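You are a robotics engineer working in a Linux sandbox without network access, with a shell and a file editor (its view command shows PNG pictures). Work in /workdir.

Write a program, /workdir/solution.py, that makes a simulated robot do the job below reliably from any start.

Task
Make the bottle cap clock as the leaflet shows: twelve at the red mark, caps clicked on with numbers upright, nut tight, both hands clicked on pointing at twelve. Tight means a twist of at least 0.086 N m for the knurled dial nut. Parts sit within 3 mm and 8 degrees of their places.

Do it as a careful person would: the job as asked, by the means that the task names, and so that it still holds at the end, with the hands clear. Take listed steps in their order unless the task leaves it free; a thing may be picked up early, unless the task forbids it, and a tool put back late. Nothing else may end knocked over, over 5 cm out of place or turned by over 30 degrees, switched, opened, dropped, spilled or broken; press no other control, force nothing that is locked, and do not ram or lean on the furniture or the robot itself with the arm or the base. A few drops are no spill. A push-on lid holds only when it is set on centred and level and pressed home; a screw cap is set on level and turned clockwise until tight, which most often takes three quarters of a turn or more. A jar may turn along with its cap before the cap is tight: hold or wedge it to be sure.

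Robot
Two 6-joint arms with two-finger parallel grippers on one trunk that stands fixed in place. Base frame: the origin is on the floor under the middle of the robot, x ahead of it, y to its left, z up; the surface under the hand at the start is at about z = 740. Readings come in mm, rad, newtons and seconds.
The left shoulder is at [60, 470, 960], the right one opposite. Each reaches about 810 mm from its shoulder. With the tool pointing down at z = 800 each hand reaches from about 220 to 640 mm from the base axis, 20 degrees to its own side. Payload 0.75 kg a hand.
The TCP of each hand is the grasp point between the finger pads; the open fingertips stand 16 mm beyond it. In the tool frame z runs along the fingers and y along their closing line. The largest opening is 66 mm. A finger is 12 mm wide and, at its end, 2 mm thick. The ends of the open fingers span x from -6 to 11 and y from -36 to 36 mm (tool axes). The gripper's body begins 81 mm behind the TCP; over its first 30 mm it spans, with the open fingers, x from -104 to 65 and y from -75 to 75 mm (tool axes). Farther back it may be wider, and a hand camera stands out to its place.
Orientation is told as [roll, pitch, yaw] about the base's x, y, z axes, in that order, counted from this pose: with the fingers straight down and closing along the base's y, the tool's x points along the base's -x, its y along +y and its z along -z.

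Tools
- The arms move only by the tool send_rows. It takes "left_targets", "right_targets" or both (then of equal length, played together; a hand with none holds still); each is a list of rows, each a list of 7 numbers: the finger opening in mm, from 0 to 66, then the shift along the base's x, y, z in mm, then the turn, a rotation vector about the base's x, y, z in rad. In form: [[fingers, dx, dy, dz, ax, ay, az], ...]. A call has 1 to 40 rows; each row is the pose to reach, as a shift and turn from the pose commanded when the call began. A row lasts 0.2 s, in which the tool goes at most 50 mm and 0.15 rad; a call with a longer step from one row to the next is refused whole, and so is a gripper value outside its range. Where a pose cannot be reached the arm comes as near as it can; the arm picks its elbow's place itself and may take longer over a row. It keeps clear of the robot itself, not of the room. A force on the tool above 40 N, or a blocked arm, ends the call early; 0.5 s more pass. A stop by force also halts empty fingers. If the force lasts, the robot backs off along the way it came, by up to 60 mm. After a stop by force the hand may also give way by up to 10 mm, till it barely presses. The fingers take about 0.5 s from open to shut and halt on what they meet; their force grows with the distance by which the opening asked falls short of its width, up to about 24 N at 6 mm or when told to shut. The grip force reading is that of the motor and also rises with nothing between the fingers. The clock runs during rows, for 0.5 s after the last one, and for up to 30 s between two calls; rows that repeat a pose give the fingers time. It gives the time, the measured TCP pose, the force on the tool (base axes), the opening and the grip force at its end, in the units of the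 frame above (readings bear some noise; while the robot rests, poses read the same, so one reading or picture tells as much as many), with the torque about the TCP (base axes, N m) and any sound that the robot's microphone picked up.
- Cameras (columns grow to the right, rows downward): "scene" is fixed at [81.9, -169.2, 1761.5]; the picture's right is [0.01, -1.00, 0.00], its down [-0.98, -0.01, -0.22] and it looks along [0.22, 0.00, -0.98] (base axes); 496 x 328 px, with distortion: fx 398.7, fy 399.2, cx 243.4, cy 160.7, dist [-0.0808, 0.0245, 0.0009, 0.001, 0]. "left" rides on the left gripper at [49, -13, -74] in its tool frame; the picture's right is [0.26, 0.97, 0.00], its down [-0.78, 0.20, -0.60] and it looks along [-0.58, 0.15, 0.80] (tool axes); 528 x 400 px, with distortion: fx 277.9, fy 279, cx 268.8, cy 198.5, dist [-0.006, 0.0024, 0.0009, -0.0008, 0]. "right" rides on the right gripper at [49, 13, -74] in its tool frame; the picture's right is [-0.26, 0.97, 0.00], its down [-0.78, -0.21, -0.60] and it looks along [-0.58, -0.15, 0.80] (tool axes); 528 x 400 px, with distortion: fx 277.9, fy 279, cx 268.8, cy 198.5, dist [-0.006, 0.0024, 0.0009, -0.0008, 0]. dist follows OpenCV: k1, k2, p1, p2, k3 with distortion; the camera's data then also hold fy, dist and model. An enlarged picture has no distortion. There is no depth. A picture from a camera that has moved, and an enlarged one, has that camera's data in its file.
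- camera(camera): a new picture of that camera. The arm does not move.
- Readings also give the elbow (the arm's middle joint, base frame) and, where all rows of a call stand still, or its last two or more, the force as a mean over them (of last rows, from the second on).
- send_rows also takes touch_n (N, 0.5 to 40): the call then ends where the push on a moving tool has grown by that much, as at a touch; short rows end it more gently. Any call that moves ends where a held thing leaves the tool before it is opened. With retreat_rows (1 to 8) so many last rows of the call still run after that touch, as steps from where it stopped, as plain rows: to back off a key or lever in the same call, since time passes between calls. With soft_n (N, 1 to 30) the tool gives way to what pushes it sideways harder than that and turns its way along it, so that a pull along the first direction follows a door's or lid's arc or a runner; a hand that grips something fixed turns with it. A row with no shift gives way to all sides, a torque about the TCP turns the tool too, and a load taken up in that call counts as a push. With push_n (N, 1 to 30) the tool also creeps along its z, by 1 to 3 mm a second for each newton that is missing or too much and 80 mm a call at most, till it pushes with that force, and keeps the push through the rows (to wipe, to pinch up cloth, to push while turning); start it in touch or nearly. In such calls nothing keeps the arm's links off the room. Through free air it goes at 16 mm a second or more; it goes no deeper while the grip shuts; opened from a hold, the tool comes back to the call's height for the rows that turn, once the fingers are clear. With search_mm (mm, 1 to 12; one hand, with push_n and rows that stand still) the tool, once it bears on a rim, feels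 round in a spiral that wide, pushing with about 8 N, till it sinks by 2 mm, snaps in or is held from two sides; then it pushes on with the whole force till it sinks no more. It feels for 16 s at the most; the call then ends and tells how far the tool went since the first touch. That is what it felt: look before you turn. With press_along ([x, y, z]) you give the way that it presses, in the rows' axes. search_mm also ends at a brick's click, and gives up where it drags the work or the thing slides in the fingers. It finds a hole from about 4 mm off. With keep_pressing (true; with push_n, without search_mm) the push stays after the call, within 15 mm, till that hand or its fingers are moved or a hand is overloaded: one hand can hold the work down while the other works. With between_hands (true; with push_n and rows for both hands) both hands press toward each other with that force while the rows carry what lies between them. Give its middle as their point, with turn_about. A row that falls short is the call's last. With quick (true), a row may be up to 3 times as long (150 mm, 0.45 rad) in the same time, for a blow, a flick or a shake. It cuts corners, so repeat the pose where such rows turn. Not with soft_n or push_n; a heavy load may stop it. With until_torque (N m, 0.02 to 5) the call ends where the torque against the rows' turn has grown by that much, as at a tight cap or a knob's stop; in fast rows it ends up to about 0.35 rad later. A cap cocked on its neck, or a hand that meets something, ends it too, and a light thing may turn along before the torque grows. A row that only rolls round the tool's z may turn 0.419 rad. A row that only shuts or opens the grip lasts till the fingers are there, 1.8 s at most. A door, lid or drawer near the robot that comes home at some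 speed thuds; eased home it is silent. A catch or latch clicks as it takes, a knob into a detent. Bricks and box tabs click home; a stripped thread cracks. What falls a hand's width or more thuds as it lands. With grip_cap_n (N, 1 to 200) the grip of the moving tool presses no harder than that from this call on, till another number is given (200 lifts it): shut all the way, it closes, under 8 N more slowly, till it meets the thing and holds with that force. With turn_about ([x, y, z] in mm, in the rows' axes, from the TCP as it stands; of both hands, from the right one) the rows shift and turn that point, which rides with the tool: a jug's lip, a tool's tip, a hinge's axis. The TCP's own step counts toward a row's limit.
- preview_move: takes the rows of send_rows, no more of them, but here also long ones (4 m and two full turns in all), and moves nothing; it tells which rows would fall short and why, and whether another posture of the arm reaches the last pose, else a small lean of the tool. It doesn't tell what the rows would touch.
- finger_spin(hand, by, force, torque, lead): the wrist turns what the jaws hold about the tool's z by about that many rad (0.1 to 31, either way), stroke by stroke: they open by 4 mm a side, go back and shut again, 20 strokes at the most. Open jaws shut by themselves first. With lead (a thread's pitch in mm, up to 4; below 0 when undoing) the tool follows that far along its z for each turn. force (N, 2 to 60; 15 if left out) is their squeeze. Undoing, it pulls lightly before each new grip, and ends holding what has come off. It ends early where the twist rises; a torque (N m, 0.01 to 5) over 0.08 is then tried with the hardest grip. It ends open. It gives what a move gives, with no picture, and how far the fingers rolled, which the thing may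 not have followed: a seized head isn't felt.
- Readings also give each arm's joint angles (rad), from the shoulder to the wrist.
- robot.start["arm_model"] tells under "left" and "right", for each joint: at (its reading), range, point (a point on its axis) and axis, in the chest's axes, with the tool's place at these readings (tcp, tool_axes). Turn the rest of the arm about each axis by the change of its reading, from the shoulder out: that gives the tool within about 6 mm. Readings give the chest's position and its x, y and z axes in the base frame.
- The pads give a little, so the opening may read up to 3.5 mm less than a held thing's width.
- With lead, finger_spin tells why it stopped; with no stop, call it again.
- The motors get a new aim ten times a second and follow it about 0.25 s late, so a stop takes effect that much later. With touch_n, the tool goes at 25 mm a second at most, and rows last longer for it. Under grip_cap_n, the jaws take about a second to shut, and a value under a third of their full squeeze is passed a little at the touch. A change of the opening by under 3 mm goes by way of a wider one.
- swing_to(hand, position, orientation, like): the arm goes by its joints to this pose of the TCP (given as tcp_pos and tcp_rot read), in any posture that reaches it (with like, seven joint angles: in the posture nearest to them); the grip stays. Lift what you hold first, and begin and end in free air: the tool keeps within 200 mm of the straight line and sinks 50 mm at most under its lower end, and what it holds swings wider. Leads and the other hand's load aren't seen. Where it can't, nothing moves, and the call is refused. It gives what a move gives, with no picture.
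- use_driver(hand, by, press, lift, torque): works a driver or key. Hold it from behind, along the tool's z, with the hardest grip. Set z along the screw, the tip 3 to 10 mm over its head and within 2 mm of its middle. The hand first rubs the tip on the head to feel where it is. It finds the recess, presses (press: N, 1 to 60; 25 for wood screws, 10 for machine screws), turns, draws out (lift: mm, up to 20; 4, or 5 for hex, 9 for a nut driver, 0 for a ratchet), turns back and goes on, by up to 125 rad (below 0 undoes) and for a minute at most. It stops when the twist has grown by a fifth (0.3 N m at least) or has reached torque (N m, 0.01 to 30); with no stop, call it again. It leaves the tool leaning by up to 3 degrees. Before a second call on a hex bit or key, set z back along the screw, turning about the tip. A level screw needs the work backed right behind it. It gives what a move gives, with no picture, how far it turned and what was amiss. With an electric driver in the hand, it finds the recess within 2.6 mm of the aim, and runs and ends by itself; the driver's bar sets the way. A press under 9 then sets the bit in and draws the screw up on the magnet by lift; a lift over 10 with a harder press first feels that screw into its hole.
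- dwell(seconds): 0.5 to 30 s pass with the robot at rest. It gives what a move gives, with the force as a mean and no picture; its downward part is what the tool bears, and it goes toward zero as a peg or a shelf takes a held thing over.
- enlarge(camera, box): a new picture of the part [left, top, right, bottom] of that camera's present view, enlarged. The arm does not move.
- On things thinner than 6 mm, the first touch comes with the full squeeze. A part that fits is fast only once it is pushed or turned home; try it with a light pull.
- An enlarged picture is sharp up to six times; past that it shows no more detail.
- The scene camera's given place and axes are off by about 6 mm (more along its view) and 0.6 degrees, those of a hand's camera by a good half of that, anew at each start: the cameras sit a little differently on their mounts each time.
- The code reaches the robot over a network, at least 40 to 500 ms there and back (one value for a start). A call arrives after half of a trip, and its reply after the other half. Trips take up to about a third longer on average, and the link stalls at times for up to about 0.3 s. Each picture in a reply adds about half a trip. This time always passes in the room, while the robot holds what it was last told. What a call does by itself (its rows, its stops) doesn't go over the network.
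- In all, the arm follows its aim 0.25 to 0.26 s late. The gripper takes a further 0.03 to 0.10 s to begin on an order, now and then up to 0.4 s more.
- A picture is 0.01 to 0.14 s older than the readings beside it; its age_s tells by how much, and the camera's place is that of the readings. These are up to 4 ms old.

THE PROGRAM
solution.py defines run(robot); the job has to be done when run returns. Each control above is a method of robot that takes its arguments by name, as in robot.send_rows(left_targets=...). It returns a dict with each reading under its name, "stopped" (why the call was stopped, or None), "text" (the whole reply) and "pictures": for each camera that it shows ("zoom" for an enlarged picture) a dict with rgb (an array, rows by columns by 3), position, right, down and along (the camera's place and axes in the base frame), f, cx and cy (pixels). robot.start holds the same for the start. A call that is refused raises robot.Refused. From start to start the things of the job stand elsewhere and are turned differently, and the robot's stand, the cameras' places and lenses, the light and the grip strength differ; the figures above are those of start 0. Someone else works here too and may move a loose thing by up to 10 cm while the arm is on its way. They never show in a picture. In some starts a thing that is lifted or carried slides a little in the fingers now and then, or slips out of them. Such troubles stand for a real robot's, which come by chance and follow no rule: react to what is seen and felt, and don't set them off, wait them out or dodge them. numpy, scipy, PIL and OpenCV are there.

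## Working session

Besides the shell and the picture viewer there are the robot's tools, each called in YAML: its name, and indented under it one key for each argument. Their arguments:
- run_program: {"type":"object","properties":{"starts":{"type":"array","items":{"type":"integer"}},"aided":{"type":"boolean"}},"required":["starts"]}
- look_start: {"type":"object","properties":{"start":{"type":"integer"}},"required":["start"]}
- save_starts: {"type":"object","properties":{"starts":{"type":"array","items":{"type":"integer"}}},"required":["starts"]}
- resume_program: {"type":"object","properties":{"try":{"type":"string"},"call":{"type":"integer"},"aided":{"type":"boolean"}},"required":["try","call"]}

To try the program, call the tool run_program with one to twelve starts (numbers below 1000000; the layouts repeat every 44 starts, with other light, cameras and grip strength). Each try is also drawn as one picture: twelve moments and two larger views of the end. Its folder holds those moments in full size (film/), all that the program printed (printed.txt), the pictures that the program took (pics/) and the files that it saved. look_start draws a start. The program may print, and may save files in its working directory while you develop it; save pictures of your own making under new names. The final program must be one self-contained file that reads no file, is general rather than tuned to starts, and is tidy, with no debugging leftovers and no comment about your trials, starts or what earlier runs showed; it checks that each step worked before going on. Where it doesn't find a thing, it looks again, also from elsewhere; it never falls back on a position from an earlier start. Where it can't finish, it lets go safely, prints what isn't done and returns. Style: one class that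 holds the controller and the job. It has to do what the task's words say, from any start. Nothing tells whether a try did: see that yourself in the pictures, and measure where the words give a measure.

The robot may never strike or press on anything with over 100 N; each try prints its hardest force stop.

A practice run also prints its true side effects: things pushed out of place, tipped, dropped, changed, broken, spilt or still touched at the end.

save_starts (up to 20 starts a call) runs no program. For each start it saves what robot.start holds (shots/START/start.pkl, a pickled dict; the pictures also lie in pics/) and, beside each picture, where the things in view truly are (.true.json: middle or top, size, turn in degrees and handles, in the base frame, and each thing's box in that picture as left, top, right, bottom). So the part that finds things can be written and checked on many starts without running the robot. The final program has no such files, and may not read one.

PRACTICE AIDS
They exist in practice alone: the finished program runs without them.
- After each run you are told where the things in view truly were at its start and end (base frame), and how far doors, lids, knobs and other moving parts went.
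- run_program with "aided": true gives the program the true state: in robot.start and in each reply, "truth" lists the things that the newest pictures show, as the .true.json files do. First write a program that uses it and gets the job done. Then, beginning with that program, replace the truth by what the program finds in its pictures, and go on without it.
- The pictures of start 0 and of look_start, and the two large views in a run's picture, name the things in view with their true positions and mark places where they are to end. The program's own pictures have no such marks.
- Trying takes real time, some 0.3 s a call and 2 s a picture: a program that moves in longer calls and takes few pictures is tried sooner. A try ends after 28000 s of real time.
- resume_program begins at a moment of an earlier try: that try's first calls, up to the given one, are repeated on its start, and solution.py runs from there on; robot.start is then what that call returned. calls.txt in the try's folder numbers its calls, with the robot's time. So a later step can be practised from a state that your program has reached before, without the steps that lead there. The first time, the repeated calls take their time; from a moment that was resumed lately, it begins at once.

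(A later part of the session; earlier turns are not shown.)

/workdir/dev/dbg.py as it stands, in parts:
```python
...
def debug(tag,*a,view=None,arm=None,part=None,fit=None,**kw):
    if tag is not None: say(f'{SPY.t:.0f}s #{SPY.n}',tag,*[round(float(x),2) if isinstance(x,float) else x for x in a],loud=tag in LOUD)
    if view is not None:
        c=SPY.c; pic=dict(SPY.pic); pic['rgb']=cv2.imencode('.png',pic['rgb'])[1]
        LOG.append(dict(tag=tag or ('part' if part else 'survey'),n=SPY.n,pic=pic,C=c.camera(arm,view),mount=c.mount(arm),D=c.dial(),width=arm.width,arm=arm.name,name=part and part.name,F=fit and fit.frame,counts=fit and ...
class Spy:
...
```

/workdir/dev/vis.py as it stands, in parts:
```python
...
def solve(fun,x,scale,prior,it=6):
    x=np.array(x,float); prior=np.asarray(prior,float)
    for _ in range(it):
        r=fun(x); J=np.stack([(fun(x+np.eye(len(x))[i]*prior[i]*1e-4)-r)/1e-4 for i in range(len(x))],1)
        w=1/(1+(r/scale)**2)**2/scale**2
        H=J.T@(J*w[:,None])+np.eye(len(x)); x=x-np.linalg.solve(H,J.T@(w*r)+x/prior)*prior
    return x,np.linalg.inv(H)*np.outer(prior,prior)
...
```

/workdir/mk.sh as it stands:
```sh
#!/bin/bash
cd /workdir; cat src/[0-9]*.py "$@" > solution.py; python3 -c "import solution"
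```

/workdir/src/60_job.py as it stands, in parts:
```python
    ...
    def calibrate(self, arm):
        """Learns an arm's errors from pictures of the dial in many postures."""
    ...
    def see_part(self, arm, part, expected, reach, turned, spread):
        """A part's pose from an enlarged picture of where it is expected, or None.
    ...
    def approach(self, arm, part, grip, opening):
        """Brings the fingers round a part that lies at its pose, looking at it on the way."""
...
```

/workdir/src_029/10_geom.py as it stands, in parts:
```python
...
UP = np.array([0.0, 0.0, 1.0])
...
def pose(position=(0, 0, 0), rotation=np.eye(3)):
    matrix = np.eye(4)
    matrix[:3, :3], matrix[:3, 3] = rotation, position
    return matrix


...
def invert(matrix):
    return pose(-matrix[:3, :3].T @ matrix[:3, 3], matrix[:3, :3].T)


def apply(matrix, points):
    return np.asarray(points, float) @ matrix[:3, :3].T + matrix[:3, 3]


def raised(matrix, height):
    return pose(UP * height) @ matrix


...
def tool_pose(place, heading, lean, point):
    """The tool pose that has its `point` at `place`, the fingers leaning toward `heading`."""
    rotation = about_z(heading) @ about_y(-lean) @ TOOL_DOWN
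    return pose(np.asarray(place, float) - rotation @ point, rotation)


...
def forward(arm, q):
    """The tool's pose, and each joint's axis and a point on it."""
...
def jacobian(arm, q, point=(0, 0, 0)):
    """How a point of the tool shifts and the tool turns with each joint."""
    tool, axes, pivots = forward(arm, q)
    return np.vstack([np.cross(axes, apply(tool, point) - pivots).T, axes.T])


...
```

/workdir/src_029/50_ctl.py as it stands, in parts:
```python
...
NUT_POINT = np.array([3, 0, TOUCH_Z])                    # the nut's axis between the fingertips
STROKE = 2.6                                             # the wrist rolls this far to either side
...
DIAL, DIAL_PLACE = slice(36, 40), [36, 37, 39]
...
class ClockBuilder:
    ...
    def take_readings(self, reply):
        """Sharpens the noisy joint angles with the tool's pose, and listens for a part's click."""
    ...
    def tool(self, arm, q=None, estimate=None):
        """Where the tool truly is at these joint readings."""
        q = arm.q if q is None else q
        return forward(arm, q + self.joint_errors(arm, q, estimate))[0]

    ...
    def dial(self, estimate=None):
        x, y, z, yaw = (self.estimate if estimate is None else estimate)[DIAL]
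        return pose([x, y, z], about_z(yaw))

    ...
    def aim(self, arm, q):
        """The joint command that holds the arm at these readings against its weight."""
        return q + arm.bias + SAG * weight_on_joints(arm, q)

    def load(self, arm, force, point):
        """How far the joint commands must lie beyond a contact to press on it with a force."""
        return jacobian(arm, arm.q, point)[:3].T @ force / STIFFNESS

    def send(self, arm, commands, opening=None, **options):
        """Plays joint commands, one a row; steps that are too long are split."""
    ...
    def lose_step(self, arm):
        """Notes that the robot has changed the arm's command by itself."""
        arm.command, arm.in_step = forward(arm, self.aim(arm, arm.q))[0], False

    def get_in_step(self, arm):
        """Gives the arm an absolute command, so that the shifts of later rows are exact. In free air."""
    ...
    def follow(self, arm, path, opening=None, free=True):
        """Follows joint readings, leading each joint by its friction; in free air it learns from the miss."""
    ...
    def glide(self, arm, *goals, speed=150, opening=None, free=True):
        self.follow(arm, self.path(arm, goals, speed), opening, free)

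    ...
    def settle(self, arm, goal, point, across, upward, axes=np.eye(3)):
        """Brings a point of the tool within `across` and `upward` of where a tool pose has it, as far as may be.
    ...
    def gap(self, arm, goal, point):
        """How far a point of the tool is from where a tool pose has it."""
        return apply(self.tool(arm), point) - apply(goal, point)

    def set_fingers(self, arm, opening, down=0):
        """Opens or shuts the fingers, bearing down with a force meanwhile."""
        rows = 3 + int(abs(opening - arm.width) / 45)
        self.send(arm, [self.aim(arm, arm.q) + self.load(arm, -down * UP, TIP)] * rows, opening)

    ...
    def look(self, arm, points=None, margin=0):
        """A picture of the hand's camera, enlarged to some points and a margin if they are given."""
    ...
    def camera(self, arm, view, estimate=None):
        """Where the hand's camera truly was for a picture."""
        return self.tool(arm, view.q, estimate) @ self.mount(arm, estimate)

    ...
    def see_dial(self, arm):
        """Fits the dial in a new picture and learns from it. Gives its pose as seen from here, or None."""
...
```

```bash
cd /workdir && awk '/===== nut/{f=1} /===== hour/{f=0} f' runs/024_start221/trace.txt | grep -E "twist|stroke|unsettled" | tail -80 | cut -c1-90; ls dev; ls runs/025_start279
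```

```text
1964s #1177    twist 0.89 0.0 18.2 [-2.16 -0.38 -1.53]
1965s #1178    twist 1.24 -0.03 18.2 [-2.15  0.01 -1.3 ]
1967s #1179    twist 1.59 0.01 18.2 [-1.87  0.11 -1.53]
1969s #1180    twist 1.94 0.05 18.2 [-1.62  0.31 -1.55]
1970s #1181    twist 2.29 0.04 18.2 [-0.92  0.45 -1.53]
1972s #1182    twist 2.6 0.03 18.2 [-1.52 -0.01 -1.62]
1972s #1182  stroke 1.27 0 0.06
1990s #1190    twist -2.26 0.02 18.2 [-0.28 -0.25 -0.17]
1994s #1194    twist -1.91 0.05 18.2 [-0.13 -0.09 -0.22]
1999s #1198    twist -1.56 0.08 18.2 [ 0.09 -0.4  -0.19]
2003s #1202    twist -1.32 0.07 19.0 [ 0.14 -0.71 -0.86]
2005s #1203    twist -1.03 0.0 18.2 [-0.08 -0.86 -1.17]
2009s #1207    twist -0.68 0.06 19.0 [-0.2  -0.53 -1.67]
2011s #1208    twist -0.36 0.0 18.2 [-1.01 -2.29 -1.57]
2011s #1208  stroke 0.52 0.08 0.06
2024s #1215    twist -2.26 -0.02 18.2 [-0.54 -0.35 -0.26]
2025s #1216    twist -1.91 0.02 19.0 [-0.66  0.01 -0.4 ]
2030s #1220    twist -1.56 0.09 18.2 [ 0.05 -0.62 -0.67]
2034s #1224    twist -1.36 0.05 19.0 [ 0.09 -0.77 -0.74]
2036s #1225    twist -1.01 -0.06 18.2 [-0.35 -1.11 -1.37]
2040s #1229    twist -0.66 0.03 19.0 [-0.43 -1.52 -1.75]
2042s #1230    twist -0.31 0.0 18.2 [-0.89 -1.28 -1.69]
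2044s #1231    twist 0.04 0.05 19.0 [-1.32 -1.17 -1.83]
2048s #1235    twist 0.39 0.08 18.2 [-2.98 -1.72 -1.85]
2048s #1235  stroke 0.59 0.09 0.06
2063s #1242    twist -2.25 0.0 18.6 [ 0.33 -0.41 -0.14]
2067s #1246    twist -1.9 0.09 19.0 [ 0.91 -0.75 -0.1 ]
2069s #1247    twist -1.7 0.02 19.0 [-0.06 -0.52 -0.47]
2073s #1251    twist -1.35 0.08 18.6 [ 0.27 -1.32 -0.74]
2077s #1255    twist -1.13 0.04 19.0 [ 0.01 -1.02 -0.92]
2082s #1259    twist -0.78 0.07 18.2 [-0.1  -1.67 -1.13]
2087s #1263    twist -0.49 0.07 19.0 [-0.57 -2.02 -1.14]
2088s #1264    twist -0.22 -0.01 18.2 [-1.27 -2.59 -1.37]
2088s #1264  stroke -0.03 0.09 0.07
2104s #1273    twist -2.25 0.04 19.0 [ 0.03 -0.07 -0.65]
2108s #1277    twist -1.9 0.1 18.6 [ 0.46 -0.25 -1.58]
2110s #1278    twist -1.75 0.05 19.0 [-0.07 -0.09 -1.65]
2111s #1279    twist -1.4 0.0 18.2 [-0.1  -0.26 -1.56]
2116s #1283    twist -1.05 0.02 19.0 [ 0.08 -0.39 -1.82]
2120s #1287    twist -0.7 0.07 18.2 [-0.15 -0.34 -1.95]
2125s #1291    twist -0.44 0.03 19.0 [-0.23 -0.67 -2.04]
2130s #1295    twist -0.09 0.07 18.2 [-0.93 -1.4  -2.36]
2134s #1299    twist 0.2 0.07 19.0 [-1.82 -1.28 -2.3 ]
2136s #1300    twist 0.46 0.0 18.2 [-3.57 -0.96 -2.15]
2136s #1300  stroke -0.03 0.1 0.07
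2160s #1315    twist -2.26 0.04 19.0 [-1.76  0.02 -0.34]
2165s #1319    twist -1.91 0.04 18.2 [-3.63  1.65 -0.22]
2165s #1319  stroke -0.42 0.04 0.07
2179s #1330    twist -2.26 0.05 19.0 [ 1.13 -0.37 -0.15]
2184s #1334    twist -1.91 0.08 18.2 [ 0.86 -0.94 -0.49]
2188s #1338    twist -1.67 0.07 19.0 [ 2.3  -2.39 -1.05]
2188s #1338  stroke -0.41 0.08 0.07
2200s #1347    twist -2.26 0.01 19.0 [ 0.23 -0.11 -0.53]
2205s #1351    twist -1.91 0.07 18.2 [ 0.89 -0.75 -0.89]
2209s #1355    twist -1.64 0.07 19.0 [ 1.74 -1.77 -1.14]
2214s #1359    twist -1.39 0.04 18.2 [ 2.44 -4.14 -0.94]
2214s #1359  stroke -0.17 0.07 0.07
2238s #1376    twist -2.26 0.04 19.0 [ 0.53 -0.25 -0.14]
2242s #1380    twist -1.91 0.05 18.2 [ 0.82 -0.75 -0.33]
2244s #1381    twist -1.56 0.02 19.0 [ 0.5  -1.57 -0.83]
2249s #1385    twist -1.21 0.1 18.6 [-0.04 -1.33 -1.07]
2253s #1389    twist -1.07 0.06 19.0 [-0.08 -0.67 -1.47]
2255s #1390    twist -0.76 -0.06 18.6 [-0.22 -0.41 -1.57]
2259s #1394    twist -0.41 0.07 19.0 [-0.35 -0.02 -1.62]
2261s #1395    twist -0.13 -0.03 18.6 [-0.41 -0.4  -1.53]
2265s #1399    twist 0.22 0.08 19.0 [-1.79 -1.05 -1.41]
2266s #1400    twist 0.46 0.01 19.0 [-1.8  -0.17 -1.46]
2271s #1404    twist 0.81 0.08 18.2 [-4.    0.46 -1.56]
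2271s #1404  stroke 0.11 0.1 0.08
2296s #1419   unsettled [ 0.64  0.74 -0.55]
2302s #1424    twist -2.26 0.09 19.0 [ 0.16 -0.57 -0.16]
2304s #1425    twist -2.05 0.02 19.0 [ 0.23 -1.01 -0.35]
2308s #1429    twist -1.7 0.12 18.6 [ 0.72 -1.67 -0.42]
2312s #1433    twist -1.63 0.09 19.0 [ 0.59 -1.91 -0.4 ]
2314s #1434    twist -1.44 0.04 19.0 [ 1.28 -3.18 -0.77]
2314s #1434  stroke -0.15 0.12 0.08
2334s #1448    twist -2.26 0.09 19.0 [ 0.23 -0.32 -0.07]
2336s #1449    twist -2.06 0.03 19.0 [ 1.17 -0.78 -0.32]
2340s #1453    twist -1.71 0.1 18.6 [ 2.6  -2.46 -0.28]
2340s #1453  stroke 0.17 0.1 0.09
a1.py
a2.py
a3.py
a4.py
a5.py
a6.py
a7.py
a8.py
b1.py
b10.py
b11.py
b2.py
b3.py
b4.py
b5.py
b6.py
b7.py
b8.py
b9.py
base.py
cal.pkl
capfit.pkl
chaos.py
ctl.py
dbg.py
digits.txt
e1.py
e2.py
e3.py
e4.py
e5.py
e6.py
e7.py
e8.py
e9.py
flat.py
full.py
g1.py
g1s.py
geo.py
glyph.pkl
grips.py
show.py
t1.py
t10.py
t11.py
t12.py
t13.py
t14.py
t15.py
t16.py
t17.py
t18.py
t19.py
t2.py
t20.py
t21.py
t22.py
t23.py
t24.py
t25.py
t26.py
t3.py
t4.py
t5.py
t6.py
t7.py
t8.py
t9.py
tip.py
vis.py
calls.txt
film
film.png
log.pkl
pics
printed.txt
replies.pkl
solution.py
state_125.pkl
state_1310.pkl
state_1347.pkl
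state_200.pkl
state_242.pkl
state_292.pkl
state_328.pkl
state_418.pkl
state_458.pkl
state_527.pkl
state_563.pkl
state_655.pkl
state_692.pkl
state_772.pkl
state_854.pkl
state_886.pkl
trace.txt
```

```bash
cd /workdir && grep -l finger_spin dev/*.py runs/*/solution.py src_old1/* 2>/dev/null; grep -l finger_spin runs/*/calls.txt; grep -n -B12 -A14 finger_spin $(grep -l finger_spin dev/*.py | tail -1) | cut -c1-200 | head -80
```

```text
dev/e7.py
runs/014_start16/solution.py
runs/014_start2/solution.py
runs/014_start32/solution.py
runs/015_start2/solution.py
runs/015_start2/calls.txt
1-def tighten(c,nut):
2-    snapshot(c); debug('tighten')
3-    best=min(((c.strain(a,nut.pose@(g:=tool_pose(-UP*nut.depth,-.7*a.side-yaw_of(nut.pose),0,np.array([.3,0,TOUCH_Z])))),a.name,a,g) for a in c.arms),key=lambda e:e[0])
4-    _,_,a,g=best; debug('arm',a.name,best[0])
5-    c.approach(a,nut,g,28)
6-    for k in range(3):
7-        z=c.tool(a)[:3,3]
8:        r=c.take_readings(c.robot.finger_spin(hand=a.name,by=31,lead=1.25,torque=0.12,force=24)); c.lose_step(a)
9-        debug('spun',c.tool(a)[:3,3]-z,a.width,r[a.name+'_torque'])
10-        W=c.see_part(a,nut,nut.pose@pose(-UP*2),4,0,(2,3,.04)); D=c.see_dial(a)
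11-        if W is not None and D is not None: d=invert(D@nut.seat)@W; debug('nut at',d[:3,3],lean_of(d)*57.3,np.degrees(yaw_of(D))); nut.pose=W
12-    c.rise(a)
13-    return a
14-ClockBuilder.tighten=tighten
15-def body(c,rb):
16-    L,R=c.arms
17-    for p in c.parts[12:]:
18-        try:
19-            if p.kind=='nut':
20-                snapshot(c); a=c.carry(p); c.misplacement(a,p); c.misplacement(c.tighten(p),p); p.done=True
21-            else: c.assemble(p)
22-        except Setback as e: debug('END',e); break
```

```bash
cd /workdir && python - <<'E'
import pickle,glob,re,numpy as np
for r in sorted(glob.glob('runs/02[45]_start*')):
    R=pickle.load(open(r+'/replies.pkl','rb'))
    ns=[int(m.group(1)) for m in re.finditer(r'#(\d+)    twist',open(r+'/trace.txt').read())]
    tw=[float(m.group(1)) for m in re.finditer(r'#\d+  stroke \S+ (\S+)',open(r+'/trace.txt').read())]
    name,kw,rep=R[ns[-1]-1]; arm='left' if 'left_targets' in kw else 'right'
    g=[R[n-1][2][arm+'_gripper_force'] for n in ns]
    f=np.array([R[n-1][2][arm+'_contact_force'] for n in ns])
    print(r[5:],arm,'grip %.1f'%np.median(g),'strokes',len(tw),'max tw',max(tw),'F',np.median(f,0).round(1),f.std(0).round(1),np.round(rep[arm+'_tcp_pos']))
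print(rep['text'])
E
```

```text
024_start220 right grip 32.9 strokes 10 max tw 0.13 F [0.9 1.3 2.7] [1.2 1.5 1.4] [ 350. -117.  794.]
024_start221 right grip 22.0 strokes 18 max tw 0.12 F [-1.2 -1.6  3.6] [1.5 1.7 1.8] [429. -84. 792.]
024_start223 right grip 30.0 strokes 11 max tw 0.12 F [-0.1 -0.2  2.2] [1.6 2.  1.8] [424. -56. 792.]
024_start226 right grip 28.0 strokes 11 max tw 0.13 F [0.4 0.1 3.4] [1.4 1.4 1.8] [409. -74. 794.]
024_start229 right grip 28.0 strokes 8 max tw 0.14 F [-0.2 -0.6  2.8] [2.  2.4 1.9] [418. -31. 793.]
024_start231 right grip 33.0 strokes 8 max tw 0.18 F [0.5 0.6 3. ] [0.9 1.1 1.3] [ 355. -126.  796.]
024_start233 right grip 27.0 strokes 10 max tw 0.15 F [1.  1.2 2.6] [1.4 1.4 1.6] [422. -69. 798.]
024_start238 right grip 24.0 strokes 14 max tw 0.12 F [-0.1 -0.3  3.4] [1.4 2.  1.6] [359. -31. 792.]
024_start247 right grip 33.0 strokes 8 max tw 0.13 F [0.4 0.2 2.9] [1.2 1.2 1.1] [405. -83. 794.]
024_start252 right grip 20.0 strokes 10 max tw 0.15 F [0.4 0.1 4.6] [1.9 1.9 1.8] [451. -75. 792.]
024_start257 right grip 30.0 strokes 8 max tw 0.17 F [-0.8 -1.4  5.1] [2.6 2.7 1.8] [456. -67. 789.]
024_start263 right grip 33.0 strokes 8 max tw 0.17 F [-1.6 -1.5  4.6] [2.5 2.6 2. ] [454. -48. 792.]
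025_start266 right grip 28.1 strokes 9 max tw 0.13 F [-0.2 -0.2  3.3] [1.8 2.1 1.8] [420. -47. 791.]
025_start269 right grip 32.0 strokes 8 max tw 0.14 F [-0.4 -0.9  2.8] [2.2 2.4 1.8] [439. -35. 791.]
025_start271 right grip 33.0 strokes 8 max tw 0.14 F [-0.9 -1.6  2.2] [1.1 1.5 1.6] [398. -40. 795.]
025_start272 right grip 23.9 strokes 12 max tw 0.12 F [0.5 0.6 2.8] [1.6 2.1 1.6] [391. -39. 792.]
025_start274 right grip 32.9 strokes 9 max tw 0.17 F [0.8 0.2 3.7] [1.2 1.2 1.6] [411. -79. 793.]
025_start278 right grip 33.0 strokes 11 max tw 0.17 F [-2.1 -1.8  4.2] [2.7 3.  2. ] [431. -40. 792.]
025_start279 right grip 22.0 strokes 17 max tw 0.12 F [ 0.3 -0.2  3. ] [1.1 1.7 1.6] [350.   1. 792.]
025_start285 right grip 28.0 strokes 9 max tw 0.15 F [ 0.2 -0.1  2.8] [1.5 1.7 1.9] [407. -55. 794.]
025_start286 right grip 31.0 strokes 11 max tw 0.14 F [-1.4 -1.5  3.2] [2.1 2.3 1.8] [435. -50. 792.]
025_start287 right grip 25.9 strokes 11 max tw 0.13 F [0.8 1.2 2.6] [1.4 1.6 1.5] [394. -81. 790.]
025_start288 right grip 33.0 strokes 9 max tw 0.13 F [0.2 0.3 3.6] [1.1 1.3 1.1] [366. -36. 795.]
025_start289 right grip 30.0 strokes 8 max tw 0.15 F [-0.9 -1.   3.8] [1.3 1.5 2. ] [414. -66. 793.]
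time: 1584.3
left_tcp_pos: [352.6, 397.9, 932.9]
left_tcp_rot: [0.005, -0.026, -0.052]
left_contact_force: [0.0, -0.2, 0.6]
left_mean force: [0.21, -0.21, 0.01]
left_torque: [0.04, 0.0, -0.04]
left_gripper_width: 28.3
left_gripper_force: 0.0
left_joint angles: [0.248, -0.106, 0.0, 2.133, -0.01, 1.093, 0.199]
left_elbow: [85.8, 462.9, 1264.8]
right_tcp_pos: [414.2, -65.7, 793.1]
right_tcp_rot: [-0.009, -0.021, 0.319]
right_contact_force: [0.6, 1.4, 6.0]
right_mean force: [0.77, 0.78, 5.36]
right_torque: [0.02, 0.01, 0.15]
right_gripper_width: 18.2
right_gripper_force: 30.2
right_joint angles: [0.859, 0.833, 0.0, 1.168, -0.021, 1.129, 0.546]
right_elbow: [231.1, -271.9, 1117.9]
right joints allow a turn about the tool's z of: [2.443, -3.491]
chest position: [0.1, -0.1, 960.1]
chest axes: [[1.0, 0.0, 0.0001], [0.0, 1.0, 0.0], [-0.0001, 0.0, 1.0]]
```

```bash
cd /workdir && ls runs/015_start2; awk '/tighten/{f=1} f' runs/015_start2/trace.txt | head -30 | cut -c1-420; ls runs | grep -E "^01[4-9]"; sed -n 1,60p dev/e8.py | cut -c1-220
```

```text
calls.txt
film
film.png
log.pkl
pics
printed.txt
replies.pkl
solution.py
state_135.pkl
state_178.pkl
state_212.pkl
state_238.pkl
trace.txt
323s #212 tighten
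323s #212 arm right 0.19
334s #216   seen 22 [ 0.59 -0.25 -1.94]
338s #220   seen 0 [ 0.15 -0.09  0.96]
344s #225   at grip True [ 0.29 -0.45 -0.84]
  [226] finger_spin ['fingers rolled: 8.971', 'strokes: 9']
406s #226 spun [ 0.25 -1.64 -3.33] 30.4 [0.07, 0.02, 0.02]
406s #228 dial? [(11, 16), (3, 18), (14, 49), (2, 9), (8, 53)]
  [229] finger_spin ['fingers rolled: 9.041', 'strokes: 6']
466s #229 spun [-2.23  4.45  1.26] 49.9 [-0.02, 0.0, 0.02]
466s #231 dial? [(24, 24), (2, 15), (48, 54), (4, 8), (4, 65)]
  [232] finger_spin ['fingers rolled: 0.052', 'strokes: 3', 'stopped: the arm has no room for the strokes']
495s #232 spun [-1.54 -4.5  -3.73] 19.1 [-0.17, -0.02, 0.0]
495s #234 dial? [(0, 11), (0, 10), (19, 49), (0, 9), (1, 39)]
495s #234 dial moved [ 3.35  1.05 -0.13] -7.18 [(12, 12), (6, 11), (46, 46), (6, 8), (34, 43)]
495s #234 nut at [-0.03 -0.16  3.5 ] 2.35 -7.18
498s #238   result [0.32 0.09 3.97] [ 1.29 -0.97  0.  ] False
498s #238 ===== hour hand
498s #238 plan hour hand right 0.15 -8.61
507s #241   seen 22 [-0.39  0.04 -0.56]
516s #249   seen 0 [-0.07 -2.56 -0.08]
529s #260   at grip True [ 0.36 -0.16 -0.53]
530s #261   width 14.7
536s #264 dial? [(2, 17), (0, 0), (7, 48), (0, 11), (1, 58)]
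536s #264 dial moved [ -5.32 -16.64   0.03] -9.26 [(18, 18), (9, 9), (49, 49), (7, 7), (44, 56)]
547s #269   dial [-0.1  -0.17 -0.22]
547s #270   held 14.7 True [ 0.34 -0.53  0.11] [-0.65 -0.26  1.  ]
548s #272   dial [ 0.07  0.01 -0.39]
548s #273   held 14.7 True [0.01 0.   0.01] [-0.29  0.02  0.05]
563s #285   hover False [-0.08 -0.18 12.43]
014_start16
014_start2
014_start32
015_start2
016_start2
017_start2
018_start2
019_start10
019_start11
019_start16
019_start20
019_start32
019_start4
def body(c,rb):
    nut=c.parts[13]
    def grip(a,roll):
        away=nut.pose[:3,3]-a.shoulder
        return tool_pose(-UP*nut.depth,np.arctan2(away[1],away[0])-roll-yaw_of(nut.pose),0,np.array([.3,0,TOUCH_Z]))
    a=min(c.arms,key=lambda a:c.strain(a,nut.pose@grip(a,0)))
    over=0
    for k in range(12):
        snapshot(c); debug('stroke',k,a.q)
        c.set_fingers(a,0); q0=a.q.copy(); base=c.aim(a,q0)+c.load(a,-UP*6,TIP); lags=[]; tq=[]; z0=c.tool(a)[:3,3]
        for j in range(1,9):
            c.send(a,[base+np.eye(6)[5]*.55*j]); lags.append((base[5]+.55*j-a.q[5])*40); tq.append(c.reply[a.name+'_torque'][2])
            if tq[-1]>.17: over+=1
            if over>3: break
        debug(' lag',np.array(lags),np.array(tq),a.width,c.reply[a.name+'_gripper_force'],c.tool(a)[:3,3]-z0)
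        c.send(a,[c.aim(a,a.q)+c.load(a,-2.5*UP,TIP)]*3,30)
        q=a.q.copy(); q[5]=-2.2; c.send(a,np.linspace(c.aim(a,a.q),c.aim(a,q),5))
        D=c.see_dial(a); W=c.see_part(a,nut,raised(nut.pose,-.8),2,0,(2,1,.01))
        if W is not None: nut.pose=pose(W[:3,3])
        if D is not None: debug(' nut at',(invert(D@nut.seat)@nut.pose)[:3,3],'dial',D[:3,3],np.degrees(yaw_of(D)))
        if over>3: break
        c.settle(a,nut.pose@grip(a,-2.2),TIP,.5,.8)
    c.rise(a); c.misplacement(a,nut); nut.done=True
    try:
        for p in c.parts[14:]: c.assemble(p)
    except Setback as e: debug('END',e)
    for a in c.arms: c.park(a)
```

save_starts:
  starts: [345]

```text
shots/345: start.pkl, pics/000_scene.true.json, pics/000_right.true.json, pics/000_left.true.json
```

```bash
cd /workdir; ls shots/345 shots/345/pics; python - <<'E'
import json,glob,pickle
f=glob.glob('shots/345/pics/*scene*.true.json')[0]
d=json.load(open(f)); print(type(d)); print([x for x in (d if isinstance(d,list) else d.get('things',d)) if 'nut' in str(x) or 'dial' in str(x)][:3])
s=pickle.load(open('shots/345/start.pkl','rb')); print(list(s))
E
grep -n "truth" dev/*.py | head -5 | cut -c1-200; nproc
```

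```text
shots/345:
pics
start.pkl

shots/345/pics:
000_left.json
000_left.png
000_left.true.json
000_right.json
000_right.png
000_right.true.json
000_scene.json
000_scene.png
000_scene.true.json
<class 'dict'>
[{'name': 'clock dial', 'centre': [520.0, -16.0, 773.0], 'size': [240.0, 240.0, 48.0], 'yaw': -90.0, 'tilt': 0, 'foot_top_z': [749.0, 796.0], 'box': [158, 148, 253, 231]}, {'name': 'knurled dial nut', 'centre': [567.0, 290.0, 758.0], 'size': [20.0, 19.0, 6.0], 'yaw': 90.0, 'tilt': 0, 'foot_top_z': [755.0, 761.0], 'box': [87, 245, 97, 253]}]
['stopped', 'text', 'time', 'left_tcp_pos', 'left_tcp_rot', 'left_contact_force', 'left_torque', 'left_gripper_width', 'left_gripper_force', 'left_joint angles', 'left_elbow', 'right_tcp_pos', 'right_tcp_rot', 'right_contact_force', 'right_torque', 'right_gripper_width', 'right_gripper_force', 'right_joint angles', 'right_elbow', 'chest position', 'chest axes', 'pictures', 'arm_model']
dev/a2.py:10:        h=e['tag'][4:]; v=View(e['pics'][h]); th=[t for t in e['r']['truth'] if 'dial' in t['name']][0]
dev/chaos.py:22:        debug('  truth',[t for t in (SPY.truth or []) if key in str(t.get('name')) and key!='cap'])
dev/chaos.py:36:def truth_of(c,p):
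dev/chaos.py:38:    debug('  truth',[(t['centre'],t['yaw'],t['tilt']) for t in r.get('truth',[]) if key in t['name']])
dev/chaos.py:49:                FORCE=False; p.fell=True; truth_of(c,p)
2
```

```bash
cd /workdir && cat > dev/nutlib.py <<'E'

def make_state(rb,start,cal=None):
    fake=SimpleNamespace(start=pickle.load(open(f'/workdir/shots/{start}/start.pkl','rb')))
    c=ClockBuilder(fake); c.robot=rb; rb.c=c; c.take_readings(rb.start)
    for p in c.parts[:13]: p.done=True
    c.in_work=c.parts[13]
    for a in c.arms: c.lose_step(a); a.opening=a.width
    c.arms[0].parked=True
    if cal:
        c.estimate,c.covariance=pickle.load(open(cal,'rb')); c.arms[1].calibrated=True; c.dial_known=True
    return c
def truth(c,arm,new=True):
    if new: c.robot.camera(camera=arm.name)
    t={x['name']:x for x in SPY.truth}; n,d=t.get('knurled dial nut'),t.get('clock dial')
    if d: truth.d=d
    d=truth.d
    return (f"NUT {(n['yaw']-d['yaw'])%360:.0f} z {n['centre'][2]} at {n['centre'][:2]} dial yaw {d['yaw']}" if n else 'no nut')
def run(robot):
    global SPY
    SPY=rb=Spy(robot)
    try: body(rb)
    finally: pickle.dump(LOG,open('log.pkl','wb')); pickle.dump(rb.replies,open('replies.pkl','wb'))
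def nut_grip(c,arm,nut,roll,depth=None,point=None):
    away=nut.pose[:3,3]-arm.shoulder
    return invert(nut.pose)@tool_pose(nut.pose[:3,3]-UP*(depth or nut.depth),np.arctan2(away[1],away[0])-roll,0,NUT_POINT if point is None else point)
def regrip(c,arm,nut,roll,depth=None):
    c.follow(arm,np.linspace(arm.q,np.r_[arm.q[:5],roll],8)[1:],free=False)
    seen=c.see_part(arm,nut,nut.pose,4,0,(2,1,.01))
    debug('  truth',truth(c,arm,False),'seen',seen is not None and seen[:3,3]-(c.dial()@nut.seat)[:3,3])
    if seen is not None: c.estimate[DIAL_PLACE[:2]],nut.pose=seen[:2,3],pose(seen[:3,3])
    c.settle(arm,nut.pose@nut_grip(c,arm,nut,roll,depth),NUT_POINT,.6,.9)
    debug('  gap',c.tool(arm)[:3,:3].T@c.gap(arm,nut.pose@nut_grip(c,arm,nut,roll,depth),NUT_POINT))
def fine(c,arm,down,total,step,reads=1,pics=True):
    start=arm.q; middle=apply(forward(arm,start)[0],NUT_POINT)
    command=c.aim(arm,start)+c.load(arm,-down*UP,NUT_POINT); q=start
    for _ in range(round(abs(total/step))):
        rows,count=[],int(abs(step)/.13)+1
        for _ in range(count):
            last,q=q,q+[0,0,0,0,0,step/count]
            drift=middle-apply(forward(arm,q)[0],NUT_POINT)
            q[3:5]+=np.linalg.solve(jacobian(arm,q,NUT_POINT)[:2,3:5],drift[:2])
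            rows.append(command+q-start+np.clip((q-last)/.001,-1,1)*arm.band)
        c.send(arm,rows+rows[-1:]); tq=[c.reply[arm.name+'_torque'][2]]
        for _ in range(reads-1): c.send(arm,rows[-1:]); tq.append(c.reply[arm.name+'_torque'][2])
        r=c.reply; lag=0
        if pics: c.look(arm); lag=(rows[-1][5]-arm.q[5])*40
        debug('   f',q[5],'tq',np.array(tq),'lag',float(lag),'w',arm.width,r[arm.name+'_gripper_force'],'d',forward(arm,arm.q)[0][:3,:3].T@(apply(forward(arm,arm.q)[0],NUT_POINT)-middle),'F',forward(arm,arm.q)[0][:3,:3].T@r[arm.name+'_contact_force'],truth(c,arm,False) if pics else '')
E
cat > dev/n1.py <<'E'
def body(rb):
    c=make_state(rb,345); R=c.arms[1]; nut=c.parts[13]
    c.estimate[DIAL]=*c.tool(R)[:2,3],775,0
    c.set_fingers(R,40); c.glide(R,raised(c.tool(R),60),speed=60,free=False); c.get_in_step(R)
    c.calibrate(R); pickle.dump((c.estimate,c.covariance),open('cal.pkl','wb'))
    nut.pose=pose((c.dial()@nut.seat)[:3,3]+UP)
    c.approach(R,nut,nut_grip(c,R,nut,-STROKE),29)
    debug('  truth',truth(c,R))
    for k in range(4):
        c.set_fingers(R,0); debug('STROKE',k)
        fine(c,R,6,2.4,.15)
        c.set_fingers(R,30,2.5); regrip(c,R,nut,-STROKE)
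E
./mk.sh dev/dbg.py dev/nutlib.py dev/n1.py; rm -f trace.txt
```

```text
(no output)
```

resume_program:
  try: "029_start345"
  call: 1019
  aided: true

```text
start 345: the program ran to its end; ended at 1686 s after 204 calls; force stops 0; side effects: none; picture: runs/031_start345/film.png
truly, at the start (base frame, mm): clock dial middle [520.0, -16.0, 773.0], turned -90.0 degrees; brass washer middle [497.0, 289.0, 758.0], turned 90.0 degrees; number one cap middle [516.0, -188.0, 760.0], turned -70.0 degrees; number two cap middle [583.0, 157.0, 760.0], turned -125.0 degrees; number three cap middle [517.0, -253.0, 760.0], turned -82.0 degrees; number four cap middle [443.0, 156.0, 760.0], turned -35.0 degrees; number five cap middle [583.0, 222.0, 760.0], turned -105.0 degrees; number six cap middle [586.0, -187.0, 760.0], turned -60.0 degrees; number seven cap middle [443.0, 221.0, 760.0], turned -150.0 degrees; number eight cap middle [587.0, -252.0, 760.0], turned -78.0 degrees; number nine cap middle [513.0, 156.0, 760.0], turned -115.0 degrees; number ten cap middle [446.0, -188.0, 760.0], turned -50.0 degrees; number eleven cap middle [447.0, -253.0, 760.0], turned -98.0 degrees; number twelve cap middle [513.0, 221.0, 760.0], turned -135.0 degrees; knurled dial nut middle [567.0, 290.0, 758.0], turned 90.0 degrees; hour hand middle [473.0, -321.0, 760.0], turned -90.0 degrees
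truly, at the end (base frame, mm): clock dial middle [431.0, -63.0, 773.0], turned -85.0 degrees; number two cap middle [486.0, -139.0, 778.0], turned -86.0 degrees; number three cap middle [440.0, -156.0, 778.0], turned -85.0 degrees; number four cap middle [392.0, -148.0, 778.0], turned -84.0 degrees; number five cap middle [355.0, -117.0, 778.0], turned -84.0 degrees; number six cap middle [338.0, -72.0, 778.0], turned -85.0 degrees; number seven cap middle [346.0, -24.0, 778.0], turned -86.0 degrees; number eight cap middle [377.0, 14.0, 778.0], turned -85.0 degrees; number nine cap middle [422.0, 31.0, 778.0], turned -85.0 degrees; number ten cap middle [470.0, 23.0, 778.0], turned -85.0 degrees; number eleven cap middle [508.0, -8.0, 778.0], turned -85.0 degrees; number twelve cap middle [525.0, -54.0, 778.0], turned -87.0 degrees; knurled dial nut middle [431.0, -63.0, 780.0], turned 24.0 degrees; hour hand middle [473.0, -322.0, 760.0], turned -89.0 degrees; minute hand middle [579.0, -321.0, 760.0], turned -89.0 degrees; clock project board middle [500.0, -17.0, 751.0], turned -89.0 degrees
```

```bash
cd /workdir; ls -la --time-style=full-iso runs/031_start345/ | head; ls -l --time-style=full-iso runs/031_start345/pics | sed -n '2p;$p'; cut -c1-170 runs/031_start345/trace.txt
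```

```text
total 3660
drwxr-xr-x   4 agent agent    4096 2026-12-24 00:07:31.494573969 +0000 .
drwxr-xr-x 120 agent agent    4096 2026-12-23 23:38:47.038651413 +0000 ..
-rw-r--r--   1 agent agent   13308 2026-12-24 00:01:51.480830744 +0000 cal.pkl
-rw-r--r--   1 agent agent   26631 1970-01-01 00:00:00.000000000 +0000 calls.txt
drwxr-xr-x   2 agent agent    4096 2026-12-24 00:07:31.482573970 +0000 film
-rw-r--r--   1 agent agent 1497609 1970-01-01 00:00:00.000000000 +0000 film.png
-rw-r--r--   1 agent agent 1778073 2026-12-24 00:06:42.244744116 +0000 log.pkl
drwxr-xr-x   2 agent agent   12288 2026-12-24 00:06:38.718502407 +0000 pics
-rw-r--r--   1 agent agent       0 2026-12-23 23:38:47.383557896 +0000 printed.txt
-rw-r--r-- 1 agent agent    199 1970-01-01 00:00:00.000000000 +0000 1080_zoom.json
-rw-r--r-- 1 agent agent 305304 1970-01-01 00:00:00.000000000 +0000 1282_zoom.png
1484s #5 dial moved [-4.1  -7.35 -0.54] 10.81 [(71, 71), (20, 20), (69, 71), (36, 36), (15, 16)]
1530s #27 calibrated right 2 [0.5 0.8 0.3 0.9 0.6 1.  1.  0.8 0.5 0.5 0.3] [437.38 -63.33 776.18   0.13]
1538s #29   seen 22 [ 0.02 -1.04 -0.21] 0.01
1546s #36   seen 0 [-0.19 -0.33  0.28] 0.01
1550s #40   at grip [-0.07  0.1  -0.1 ]
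1550s #41   truth NUT 299 z 780.0 at [433.0, -64.0] dial yaw -82.0
1552s #42 STROKE 0
1553s #44    f -2.51 tq [0.08] lag 0.28 w 19.0 20.5 d [-1.37  1.43  0.11] F [-2.13  1.97 -1.95] NUT 292 z 780.0 at [432.0, -64.0] dial yaw -82.0
1554s #46    f -2.36 tq [0.06] lag 0.11 w 19.0 21.5 d [-0.95  1.62  0.22] F [ 1.17 -0.34 -3.22] NUT 284 z 780.0 at [432.0, -64.0] dial yaw -82.0
1556s #48    f -2.21 tq [0.1] lag 0.18 w 19.0 20.8 d [-0.98  1.38  0.35] F [ 0.28 -0.72 -2.31] NUT 275 z 780.0 at [432.0, -64.0] dial yaw -82.0
1557s #50    f -2.06 tq [0.08] lag 0.19 w 19.0 21.2 d [-1.2   1.42  0.09] F [ 0.43 -2.08 -2.62] NUT 267 z 780.0 at [432.0, -64.0] dial yaw -82.0
1558s #52    f -1.91 tq [0.07] lag 0.32 w 19.0 21.1 d [-1.31  1.33  0.3 ] F [-0.03  1.99 -2.18] NUT 259 z 780.0 at [432.0, -64.0] dial yaw -82.0
1560s #54    f -1.76 tq [0.12] lag 0.38 w 19.0 21.1 d [-1.34  1.49  0.43] F [-0.49  2.08 -1.68] NUT 250 z 780.0 at [432.0, -64.0] dial yaw -82.0
1561s #56    f -1.61 tq [0.1] lag 0.34 w 19.0 21.6 d [-1.14  1.3   0.35] F [ 0.64 -2.55 -3.33] NUT 242 z 780.0 at [432.0, -64.0] dial yaw -82.0
1562s #58    f -1.46 tq [0.08] lag 0.35 w 19.0 20.6 d [-1.12  1.1   0.48] F [ 0.1  -1.98 -2.61] NUT 233 z 780.0 at [432.0, -64.0] dial yaw -82.0
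1563s #60    f -1.31 tq [0.12] lag 0.25 w 19.0 21.4 d [-1.01  1.05  0.46] F [-0.72 -1.93 -3.9 ] NUT 224 z 780.0 at [432.0, -64.0] dial yaw -82.0
1565s #62    f -1.16 tq [0.07] lag 0.2 w 19.0 21.3 d [-1.03  0.99  0.45] F [-0.9  -1.77 -2.8 ] NUT 216 z 780.0 at [432.0, -64.0] dial yaw -82.0
1566s #64    f -1.01 tq [0.07] lag 0.44 w 19.0 20.7 d [-0.89  0.85  0.41] F [-2.42 -5.15 -5.79] NUT 208 z 780.0 at [432.0, -64.0] dial yaw -82.0
1567s #66    f -0.86 tq [0.07] lag 0.35 w 19.0 21.6 d [-0.9   0.68  0.57] F [-3.48 -2.86 -5.47] NUT 199 z 780.0 at [432.0, -64.0] dial yaw -82.0
1568s #68    f -0.71 tq [0.09] lag 0.37 w 19.0 21.3 d [-0.91  0.34  0.53] F [-4.37 -2.3  -5.15] NUT 191 z 780.0 at [432.0, -64.0] dial yaw -82.0
1570s #70    f -0.56 tq [0.09] lag 0.28 w 19.0 20.8 d [-0.87  0.95  0.73] F [-0.04 -0.19 -0.6 ] NUT 183 z 780.0 at [431.0, -64.0] dial yaw -82.0
1571s #72    f -0.41 tq [0.08] lag 0.29 w 19.0 20.8 d [-0.66  0.51  0.74] F [-4.02 -2.83 -4.86] NUT 175 z 780.0 at [431.0, -64.0] dial yaw -82.0
1572s #74    f -0.26 tq [0.04] lag 0.33 w 18.7 20.3 d [-0.77  0.3   0.69] F [-4.13 -2.14 -4.76] NUT 167 z 780.0 at [431.0, -64.0] dial yaw -82.0
1579s #77   truth NUT 167 z 780.0 at [431.0, -64.0] dial yaw -82.0 seen [-1.89 -1.63  0.81]
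1584s #81   gap [ 0.35  0.25 -0.18]
1585s #82 STROKE 1
1586s #84    f -2.5 tq [0.07] lag 0.36 w 18.4 21.0 d [-1.03  1.9   0.26] F [ 1.83 -1.85 -5.93] NUT 160 z 780.0 at [431.0, -64.0] dial yaw -82.0
1587s #86    f -2.35 tq [0.04] lag 0.03 w 18.4 20.6 d [-0.73  1.81  0.47] F [ 2.09 -0.71 -7.21] NUT 151 z 780.0 at [431.0, -64.0] dial yaw -82.0
1589s #88    f -2.2 tq [0.09] lag 0.08 w 18.4 21.1 d [-0.5   2.01  0.65] F [ 1.48 -1.78 -4.81] NUT 144 z 780.0 at [431.0, -64.0] dial yaw -82.0
1590s #90    f -2.05 tq [0.13] lag 0.26 w 18.4 21.0 d [-0.32  1.97  0.69] F [ 1.49 -3.2  -5.01] NUT 136 z 780.0 at [431.0, -64.0] dial yaw -82.0
1591s #92    f -1.9 tq [0.14] lag 0.43 w 18.4 20.4 d [-0.32  1.77  0.75] F [-0.17  0.62 -3.  ] NUT 129 z 780.0 at [431.0, -64.0] dial yaw -82.0
1592s #94    f -1.75 tq [0.21] lag 0.21 w 18.4 20.9 d [-0.32  1.97  0.88] F [-0.23  2.41 -0.8 ] NUT 122 z 780.0 at [431.0, -65.0] dial yaw -82.0
1594s #96    f -1.6 tq [0.18] lag 0.34 w 18.7 21.2 d [-0.27  2.03  0.64] F [ 0.12 -0.92 -3.7 ] NUT 120 z 780.0 at [431.0, -65.0] dial yaw -82.0
1595s #98    f -1.45 tq [0.12] lag 0.37 w 19.0 21.3 d [-0.04  1.72  1.01] F [ 0.92  0.13 -3.5 ] NUT 119 z 780.0 at [431.0, -65.0] dial yaw -82.0
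1596s #100    f -1.3 tq [0.1] lag 0.1 w 18.7 21.6 d [0.1  1.72 1.22] F [ 0.45 -0.2  -3.3 ] NUT 119 z 780.0 at [431.0, -65.0] dial yaw -82.0
1598s #102    f -1.15 tq [0.07] lag 0.1 w 18.4 21.5 d [0.09 1.36 1.23] F [-0.62 -2.98 -4.89] NUT 119 z 780.0 at [431.0, -65.0] dial yaw -82.0
1599s #104    f -1.0 tq [0.21] lag 0.32 w 18.7 20.9 d [0.16 1.52 1.56] F [ 0.95  1.07 -1.41] NUT 119 z 780.0 at [431.0, -65.0] dial yaw -82.0
1600s #106    f -0.85 tq [0.1] lag 0.34 w 19.0 20.9 d [0.31 1.3  2.09] F [-2.05 -2.86 -4.87] NUT 119 z 780.0 at [431.0, -65.0] dial yaw -82.0
1602s #108    f -0.7 tq [0.1] lag 0.02 w 19.0 21.1 d [1.29 1.3  1.97] F [-0.29  0.3  -1.8 ] NUT 119 z 780.0 at [431.0, -65.0] dial yaw -82.0
1603s #110    f -0.55 tq [0.05] lag 0.01 w 18.4 21.3 d [1.41 0.97 2.15] F [-0.21  0.02 -2.4 ] NUT 119 z 780.0 at [431.0, -65.0] dial yaw -82.0
1604s #112    f -0.4 tq [0.25] lag 0.43 w 18.4 20.9 d [1.6  0.84 2.13] F [ 1.32 -1.34 -2.09] NUT 118 z 780.0 at [431.0, -65.0] dial yaw -82.0
1605s #114    f -0.25 tq [0.16] lag 0.37 w 19.0 21.1 d [1.59 0.38 2.48] F [ 1.36 -0.43 -3.1 ] NUT 118 z 780.0 at [431.0, -65.0] dial yaw -82.0
1612s #117   truth NUT 118 z 780.0 at [431.0, -65.0] dial yaw -82.0 seen [-0.99 -0.35  0.82]
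1620s #124   gap [-0.37  0.3   0.87]
1621s #125 STROKE 2
1622s #127    f -2.5 tq [0.05] lag 0.37 w 18.7 20.9 d [-1.22  1.6   0.13] F [-0.27  1.23 -4.08] NUT 118 z 780.0 at [430.0, -64.0] dial yaw -82.0
1624s #129    f -2.35 tq [0.13] lag 0.36 w 18.4 21.0 d [-0.62  1.76  0.62] F [ 1.32 -1.5  -4.73] NUT 118 z 780.0 at [430.0, -64.0] dial yaw -82.0
1625s #131    f -2.2 tq [0.2] lag 0.53 w 18.7 21.3 d [-0.    1.55  0.87] F [-1.72  1.82 -1.47] NUT 118 z 780.0 at [430.0, -64.0] dial yaw -82.0
1626s #133    f -2.05 tq [0.16] lag 0.1 w 19.0 21.0 d [-0.52  1.3   1.25] F [ 0.67 -1.59 -5.42] NUT 118 z 780.0 at [430.0, -65.0] dial yaw -82.0
1628s #135    f -1.9 tq [0.06] lag 0.31 w 18.7 20.9 d [-0.76  1.32  1.18] F [-0.67  0.75 -2.29] NUT 118 z 780.0 at [430.0, -65.0] dial yaw -82.0
1629s #137    f -1.75 tq [0.14] lag 0.09 w 18.4 21.0 d [-1.08  1.75  1.58] F [ 0.12  2.42 -1.08] NUT 118 z 780.0 at [429.0, -65.0] dial yaw -82.0
1630s #139    f -1.6 tq [0.22] lag 0.38 w 18.7 21.1 d [-0.32  1.5   1.88] F [ 0.58 -3.91 -4.02] NUT 117 z 780.0 at [429.0, -65.0] dial yaw -82.0
1632s #141    f -1.45 tq [0.19] lag 0.19 w 19.0 20.9 d [0.48 1.64 1.83] F [ 0.95  0.15 -3.49] NUT 116 z 780.0 at [429.0, -65.0] dial yaw -82.0
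1633s #143    f -1.3 tq [0.12] lag 0.1 w 19.0 21.2 d [2.15 1.57 1.81] F [ 1.63  1.59 -4.19] NUT 116 z 780.0 at [429.0, -65.0] dial yaw -82.0
1634s #145    f -1.15 tq [0.07] lag 0.22 w 18.4 21.0 d [3.83 1.66 1.66] F [ 2.85  4.36 -2.86] NUT 116 z 780.0 at [429.0, -65.0] dial yaw -82.0
1635s #147    f -1.0 tq [0.24] lag 0.48 w 18.4 21.0 d [4.41 0.88 2.07] F [ 3.01  1.73 -5.36] NUT 116 z 780.0 at [429.0, -65.0] dial yaw -82.0
1637s #149    f -0.85 tq [0.22] lag 0.45 w 18.7 21.1 d [5.37 0.78 2.02] F [ 5.25  3.29 -5.42] NUT 115 z 780.0 at [429.0, -65.0] dial yaw -82.0
1638s #151    f -0.7 tq [0.15] lag 0.41 w 18.4 21.3 d [6.22 0.27 1.93] F [ 3.36  1.27 -7.15] NUT 115 z 780.0 at [430.0, -64.0] dial yaw -83.0
1639s #153    f -0.55 tq [0.16] lag 0.32 w 17.7 21.2 d [ 6.22 -0.21  1.98] F [ 6.6   2.57 -4.61] NUT 115 z 780.0 at [431.0, -63.0] dial yaw -83.0
1640s #155    f -0.4 tq [0.14] lag 0.24 w 17.3 21.1 d [ 5.93 -0.67  1.57] F [ 4.43  0.53 -6.05] NUT 114 z 780.0 at [432.0, -62.0] dial yaw -83.0
1642s #157    f -0.25 tq [0.36] lag 0.82 w 17.3 21.0 d [ 5.14 -0.7   1.91] F [ 3.69 -0.23 -5.85] NUT 110 z 780.0 at [432.0, -61.0] dial yaw -84.0
1648s #160   truth NUT 110 z 780.0 at [432.0, -61.0] dial yaw -84.0 seen [1.38 3.38 0.38]
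1653s #164   gap [0.2  0.17 0.33]
1654s #165 STROKE 3
1655s #167    f -2.49 tq [0.12] lag 0.32 w 19.0 21.2 d [-0.76  1.96 -0.01] F [-1.53  1.62 -4.47] NUT 110 z 780.0 at [432.0, -62.0] dial yaw -84.0
1657s #169    f -2.34 tq [0.06] lag 0.18 w 18.7 21.2 d [-0.2   1.85  0.46] F [ 0.92 -0.6  -5.01] NUT 110 z 780.0 at [432.0, -62.0] dial yaw -84.0
1658s #171    f -2.19 tq [0.13] lag 0.12 w 18.4 21.2 d [0.19 1.82 0.9 ] F [ 1.94 -2.4  -4.52] NUT 110 z 780.0 at [432.0, -62.0] dial yaw -84.0
1659s #173    f -2.04 tq [0.21] lag 0.51 w 18.7 21.2 d [-0.52  1.83  1.04] F [-0.58  0.18 -3.2 ] NUT 110 z 780.0 at [432.0, -62.0] dial yaw -84.0
1660s #175    f -1.89 tq [0.18] lag 0.43 w 19.0 20.9 d [-0.36  1.74  0.98] F [-0.37  0.4  -3.1 ] NUT 110 z 780.0 at [432.0, -62.0] dial yaw -84.0
1662s #177    f -1.74 tq [0.1] lag 0.39 w 19.0 20.7 d [-0.56  1.76  1.17] F [-0.21 -0.33 -1.5 ] NUT 110 z 780.0 at [432.0, -62.0] dial yaw -84.0
1663s #179    f -1.59 tq [0.11] lag 0.36 w 18.4 20.9 d [-0.42  1.42  1.26] F [-0.96  0.71 -3.2 ] NUT 110 z 780.0 at [432.0, -62.0] dial yaw -84.0
1664s #181    f -1.44 tq [0.15] lag 0.29 w 18.7 20.9 d [-0.27  1.97  1.59] F [ 0.28  3.53 -1.09] NUT 109 z 780.0 at [431.0, -63.0] dial yaw -84.0
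1666s #183    f -1.29 tq [0.17] lag 0.28 w 19.0 20.6 d [0.28 1.98 1.33] F [ 0.21  0.24 -2.3 ] NUT 109 z 780.0 at [431.0, -63.0] dial yaw -84.0
1667s #185    f -1.14 tq [0.13] lag 0.35 w 19.0 20.9 d [0.21 1.84 1.48] F [ 0.66 -0.27 -2.1 ] NUT 109 z 780.0 at [431.0, -63.0] dial yaw -84.0
1668s #187    f -0.99 tq [0.02] lag 0.15 w 18.4 20.8 d [0.62 1.25 1.61] F [ 0.15  0.23 -1.7 ] NUT 109 z 780.0 at [431.0, -63.0] dial yaw -84.0
1670s #189    f -0.84 tq [0.18] lag 0.51 w 18.4 21.0 d [1.18 1.05 1.8 ] F [-0.54  0.32 -2.8 ] NUT 109 z 780.0 at [431.0, -63.0] dial yaw -84.0
1671s #191    f -0.69 tq [0.23] lag 0.37 w 19.0 20.8 d [1.53 0.79 1.67] F [ 2.32  0.38 -2.4 ] NUT 109 z 780.0 at [431.0, -63.0] dial yaw -84.0
1672s #193    f -0.54 tq [0.13] lag 0.32 w 19.0 21.1 d [2.55 0.52 1.72] F [ 2.4   1.24 -2.9 ] NUT 109 z 780.0 at [431.0, -63.0] dial yaw -85.0
1673s #195    f -0.39 tq [0.11] lag 0.17 w 18.7 20.9 d [2.97 0.17 1.97] F [ 0.74 -0.75 -5.79] NUT 109 z 780.0 at [431.0, -63.0] dial yaw -85.0
1675s #197    f -0.24 tq [0.15] lag 0.48 w 18.4 21.1 d [3.47 0.03 1.7 ] F [ 3.55  1.47 -4.4 ] NUT 109 z 780.0 at [431.0, -63.0] dial yaw -85.0
1681s #200   truth NUT 109 z 780.0 at [431.0, -63.0] dial yaw -85.0 seen [-0.56 -1.77  0.69]
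1686s #204   gap [0.03 0.12 0.69]
```

```bash
cd /workdir && cp runs/031_start345/cal.pkl dev/cal345.pkl && cat > dev/n2.py <<'E'
def begin(rb):
    c=make_state(rb,345,'/workdir/dev/cal345.pkl'); R=c.arms[1]; nut=c.parts[13]
    c.set_fingers(R,40); c.glide(R,raised(c.tool(R),45),speed=60,free=False); c.get_in_step(R)
    c.see_dial(R)
    nut.pose=pose((c.dial()@nut.seat)[:3,3]+UP)
    c.approach(R,nut,nut_grip(c,R,nut,-STROKE),29)
    debug('  truth',truth(c,R))
    return c,R,nut
def body(rb):
    c,R,nut=begin(rb)
    c.set_fingers(R,0); fine(c,R,6,2.4,1.2,pics=False); c.set_fingers(R,30,2.5); regrip(c,R,nut,-1)
    for down,step,depth in ((6,.15,5.6),(6,.15,5.6),(3,.15,5.6),(0,.15,5.6),(0,.15,6.8),(3,.15,6.8),(3,1.35,5.6),(0,1.35,5.6),(0,.15,4)):
        c.settle(R,nut.pose@nut_grip(c,R,nut,-1,depth),NUT_POINT,.6,.9)
        c.set_fingers(R,0); debug('STROKE',down,step,depth)
        fine(c,R,down,1.35,step,pics=False)
        c.set_fingers(R,30,2.5); regrip(c,R,nut,-1)
E
./mk.sh dev/dbg.py dev/nutlib.py dev/n2.py; rm -f trace.txt
```

```text
(no output)
```

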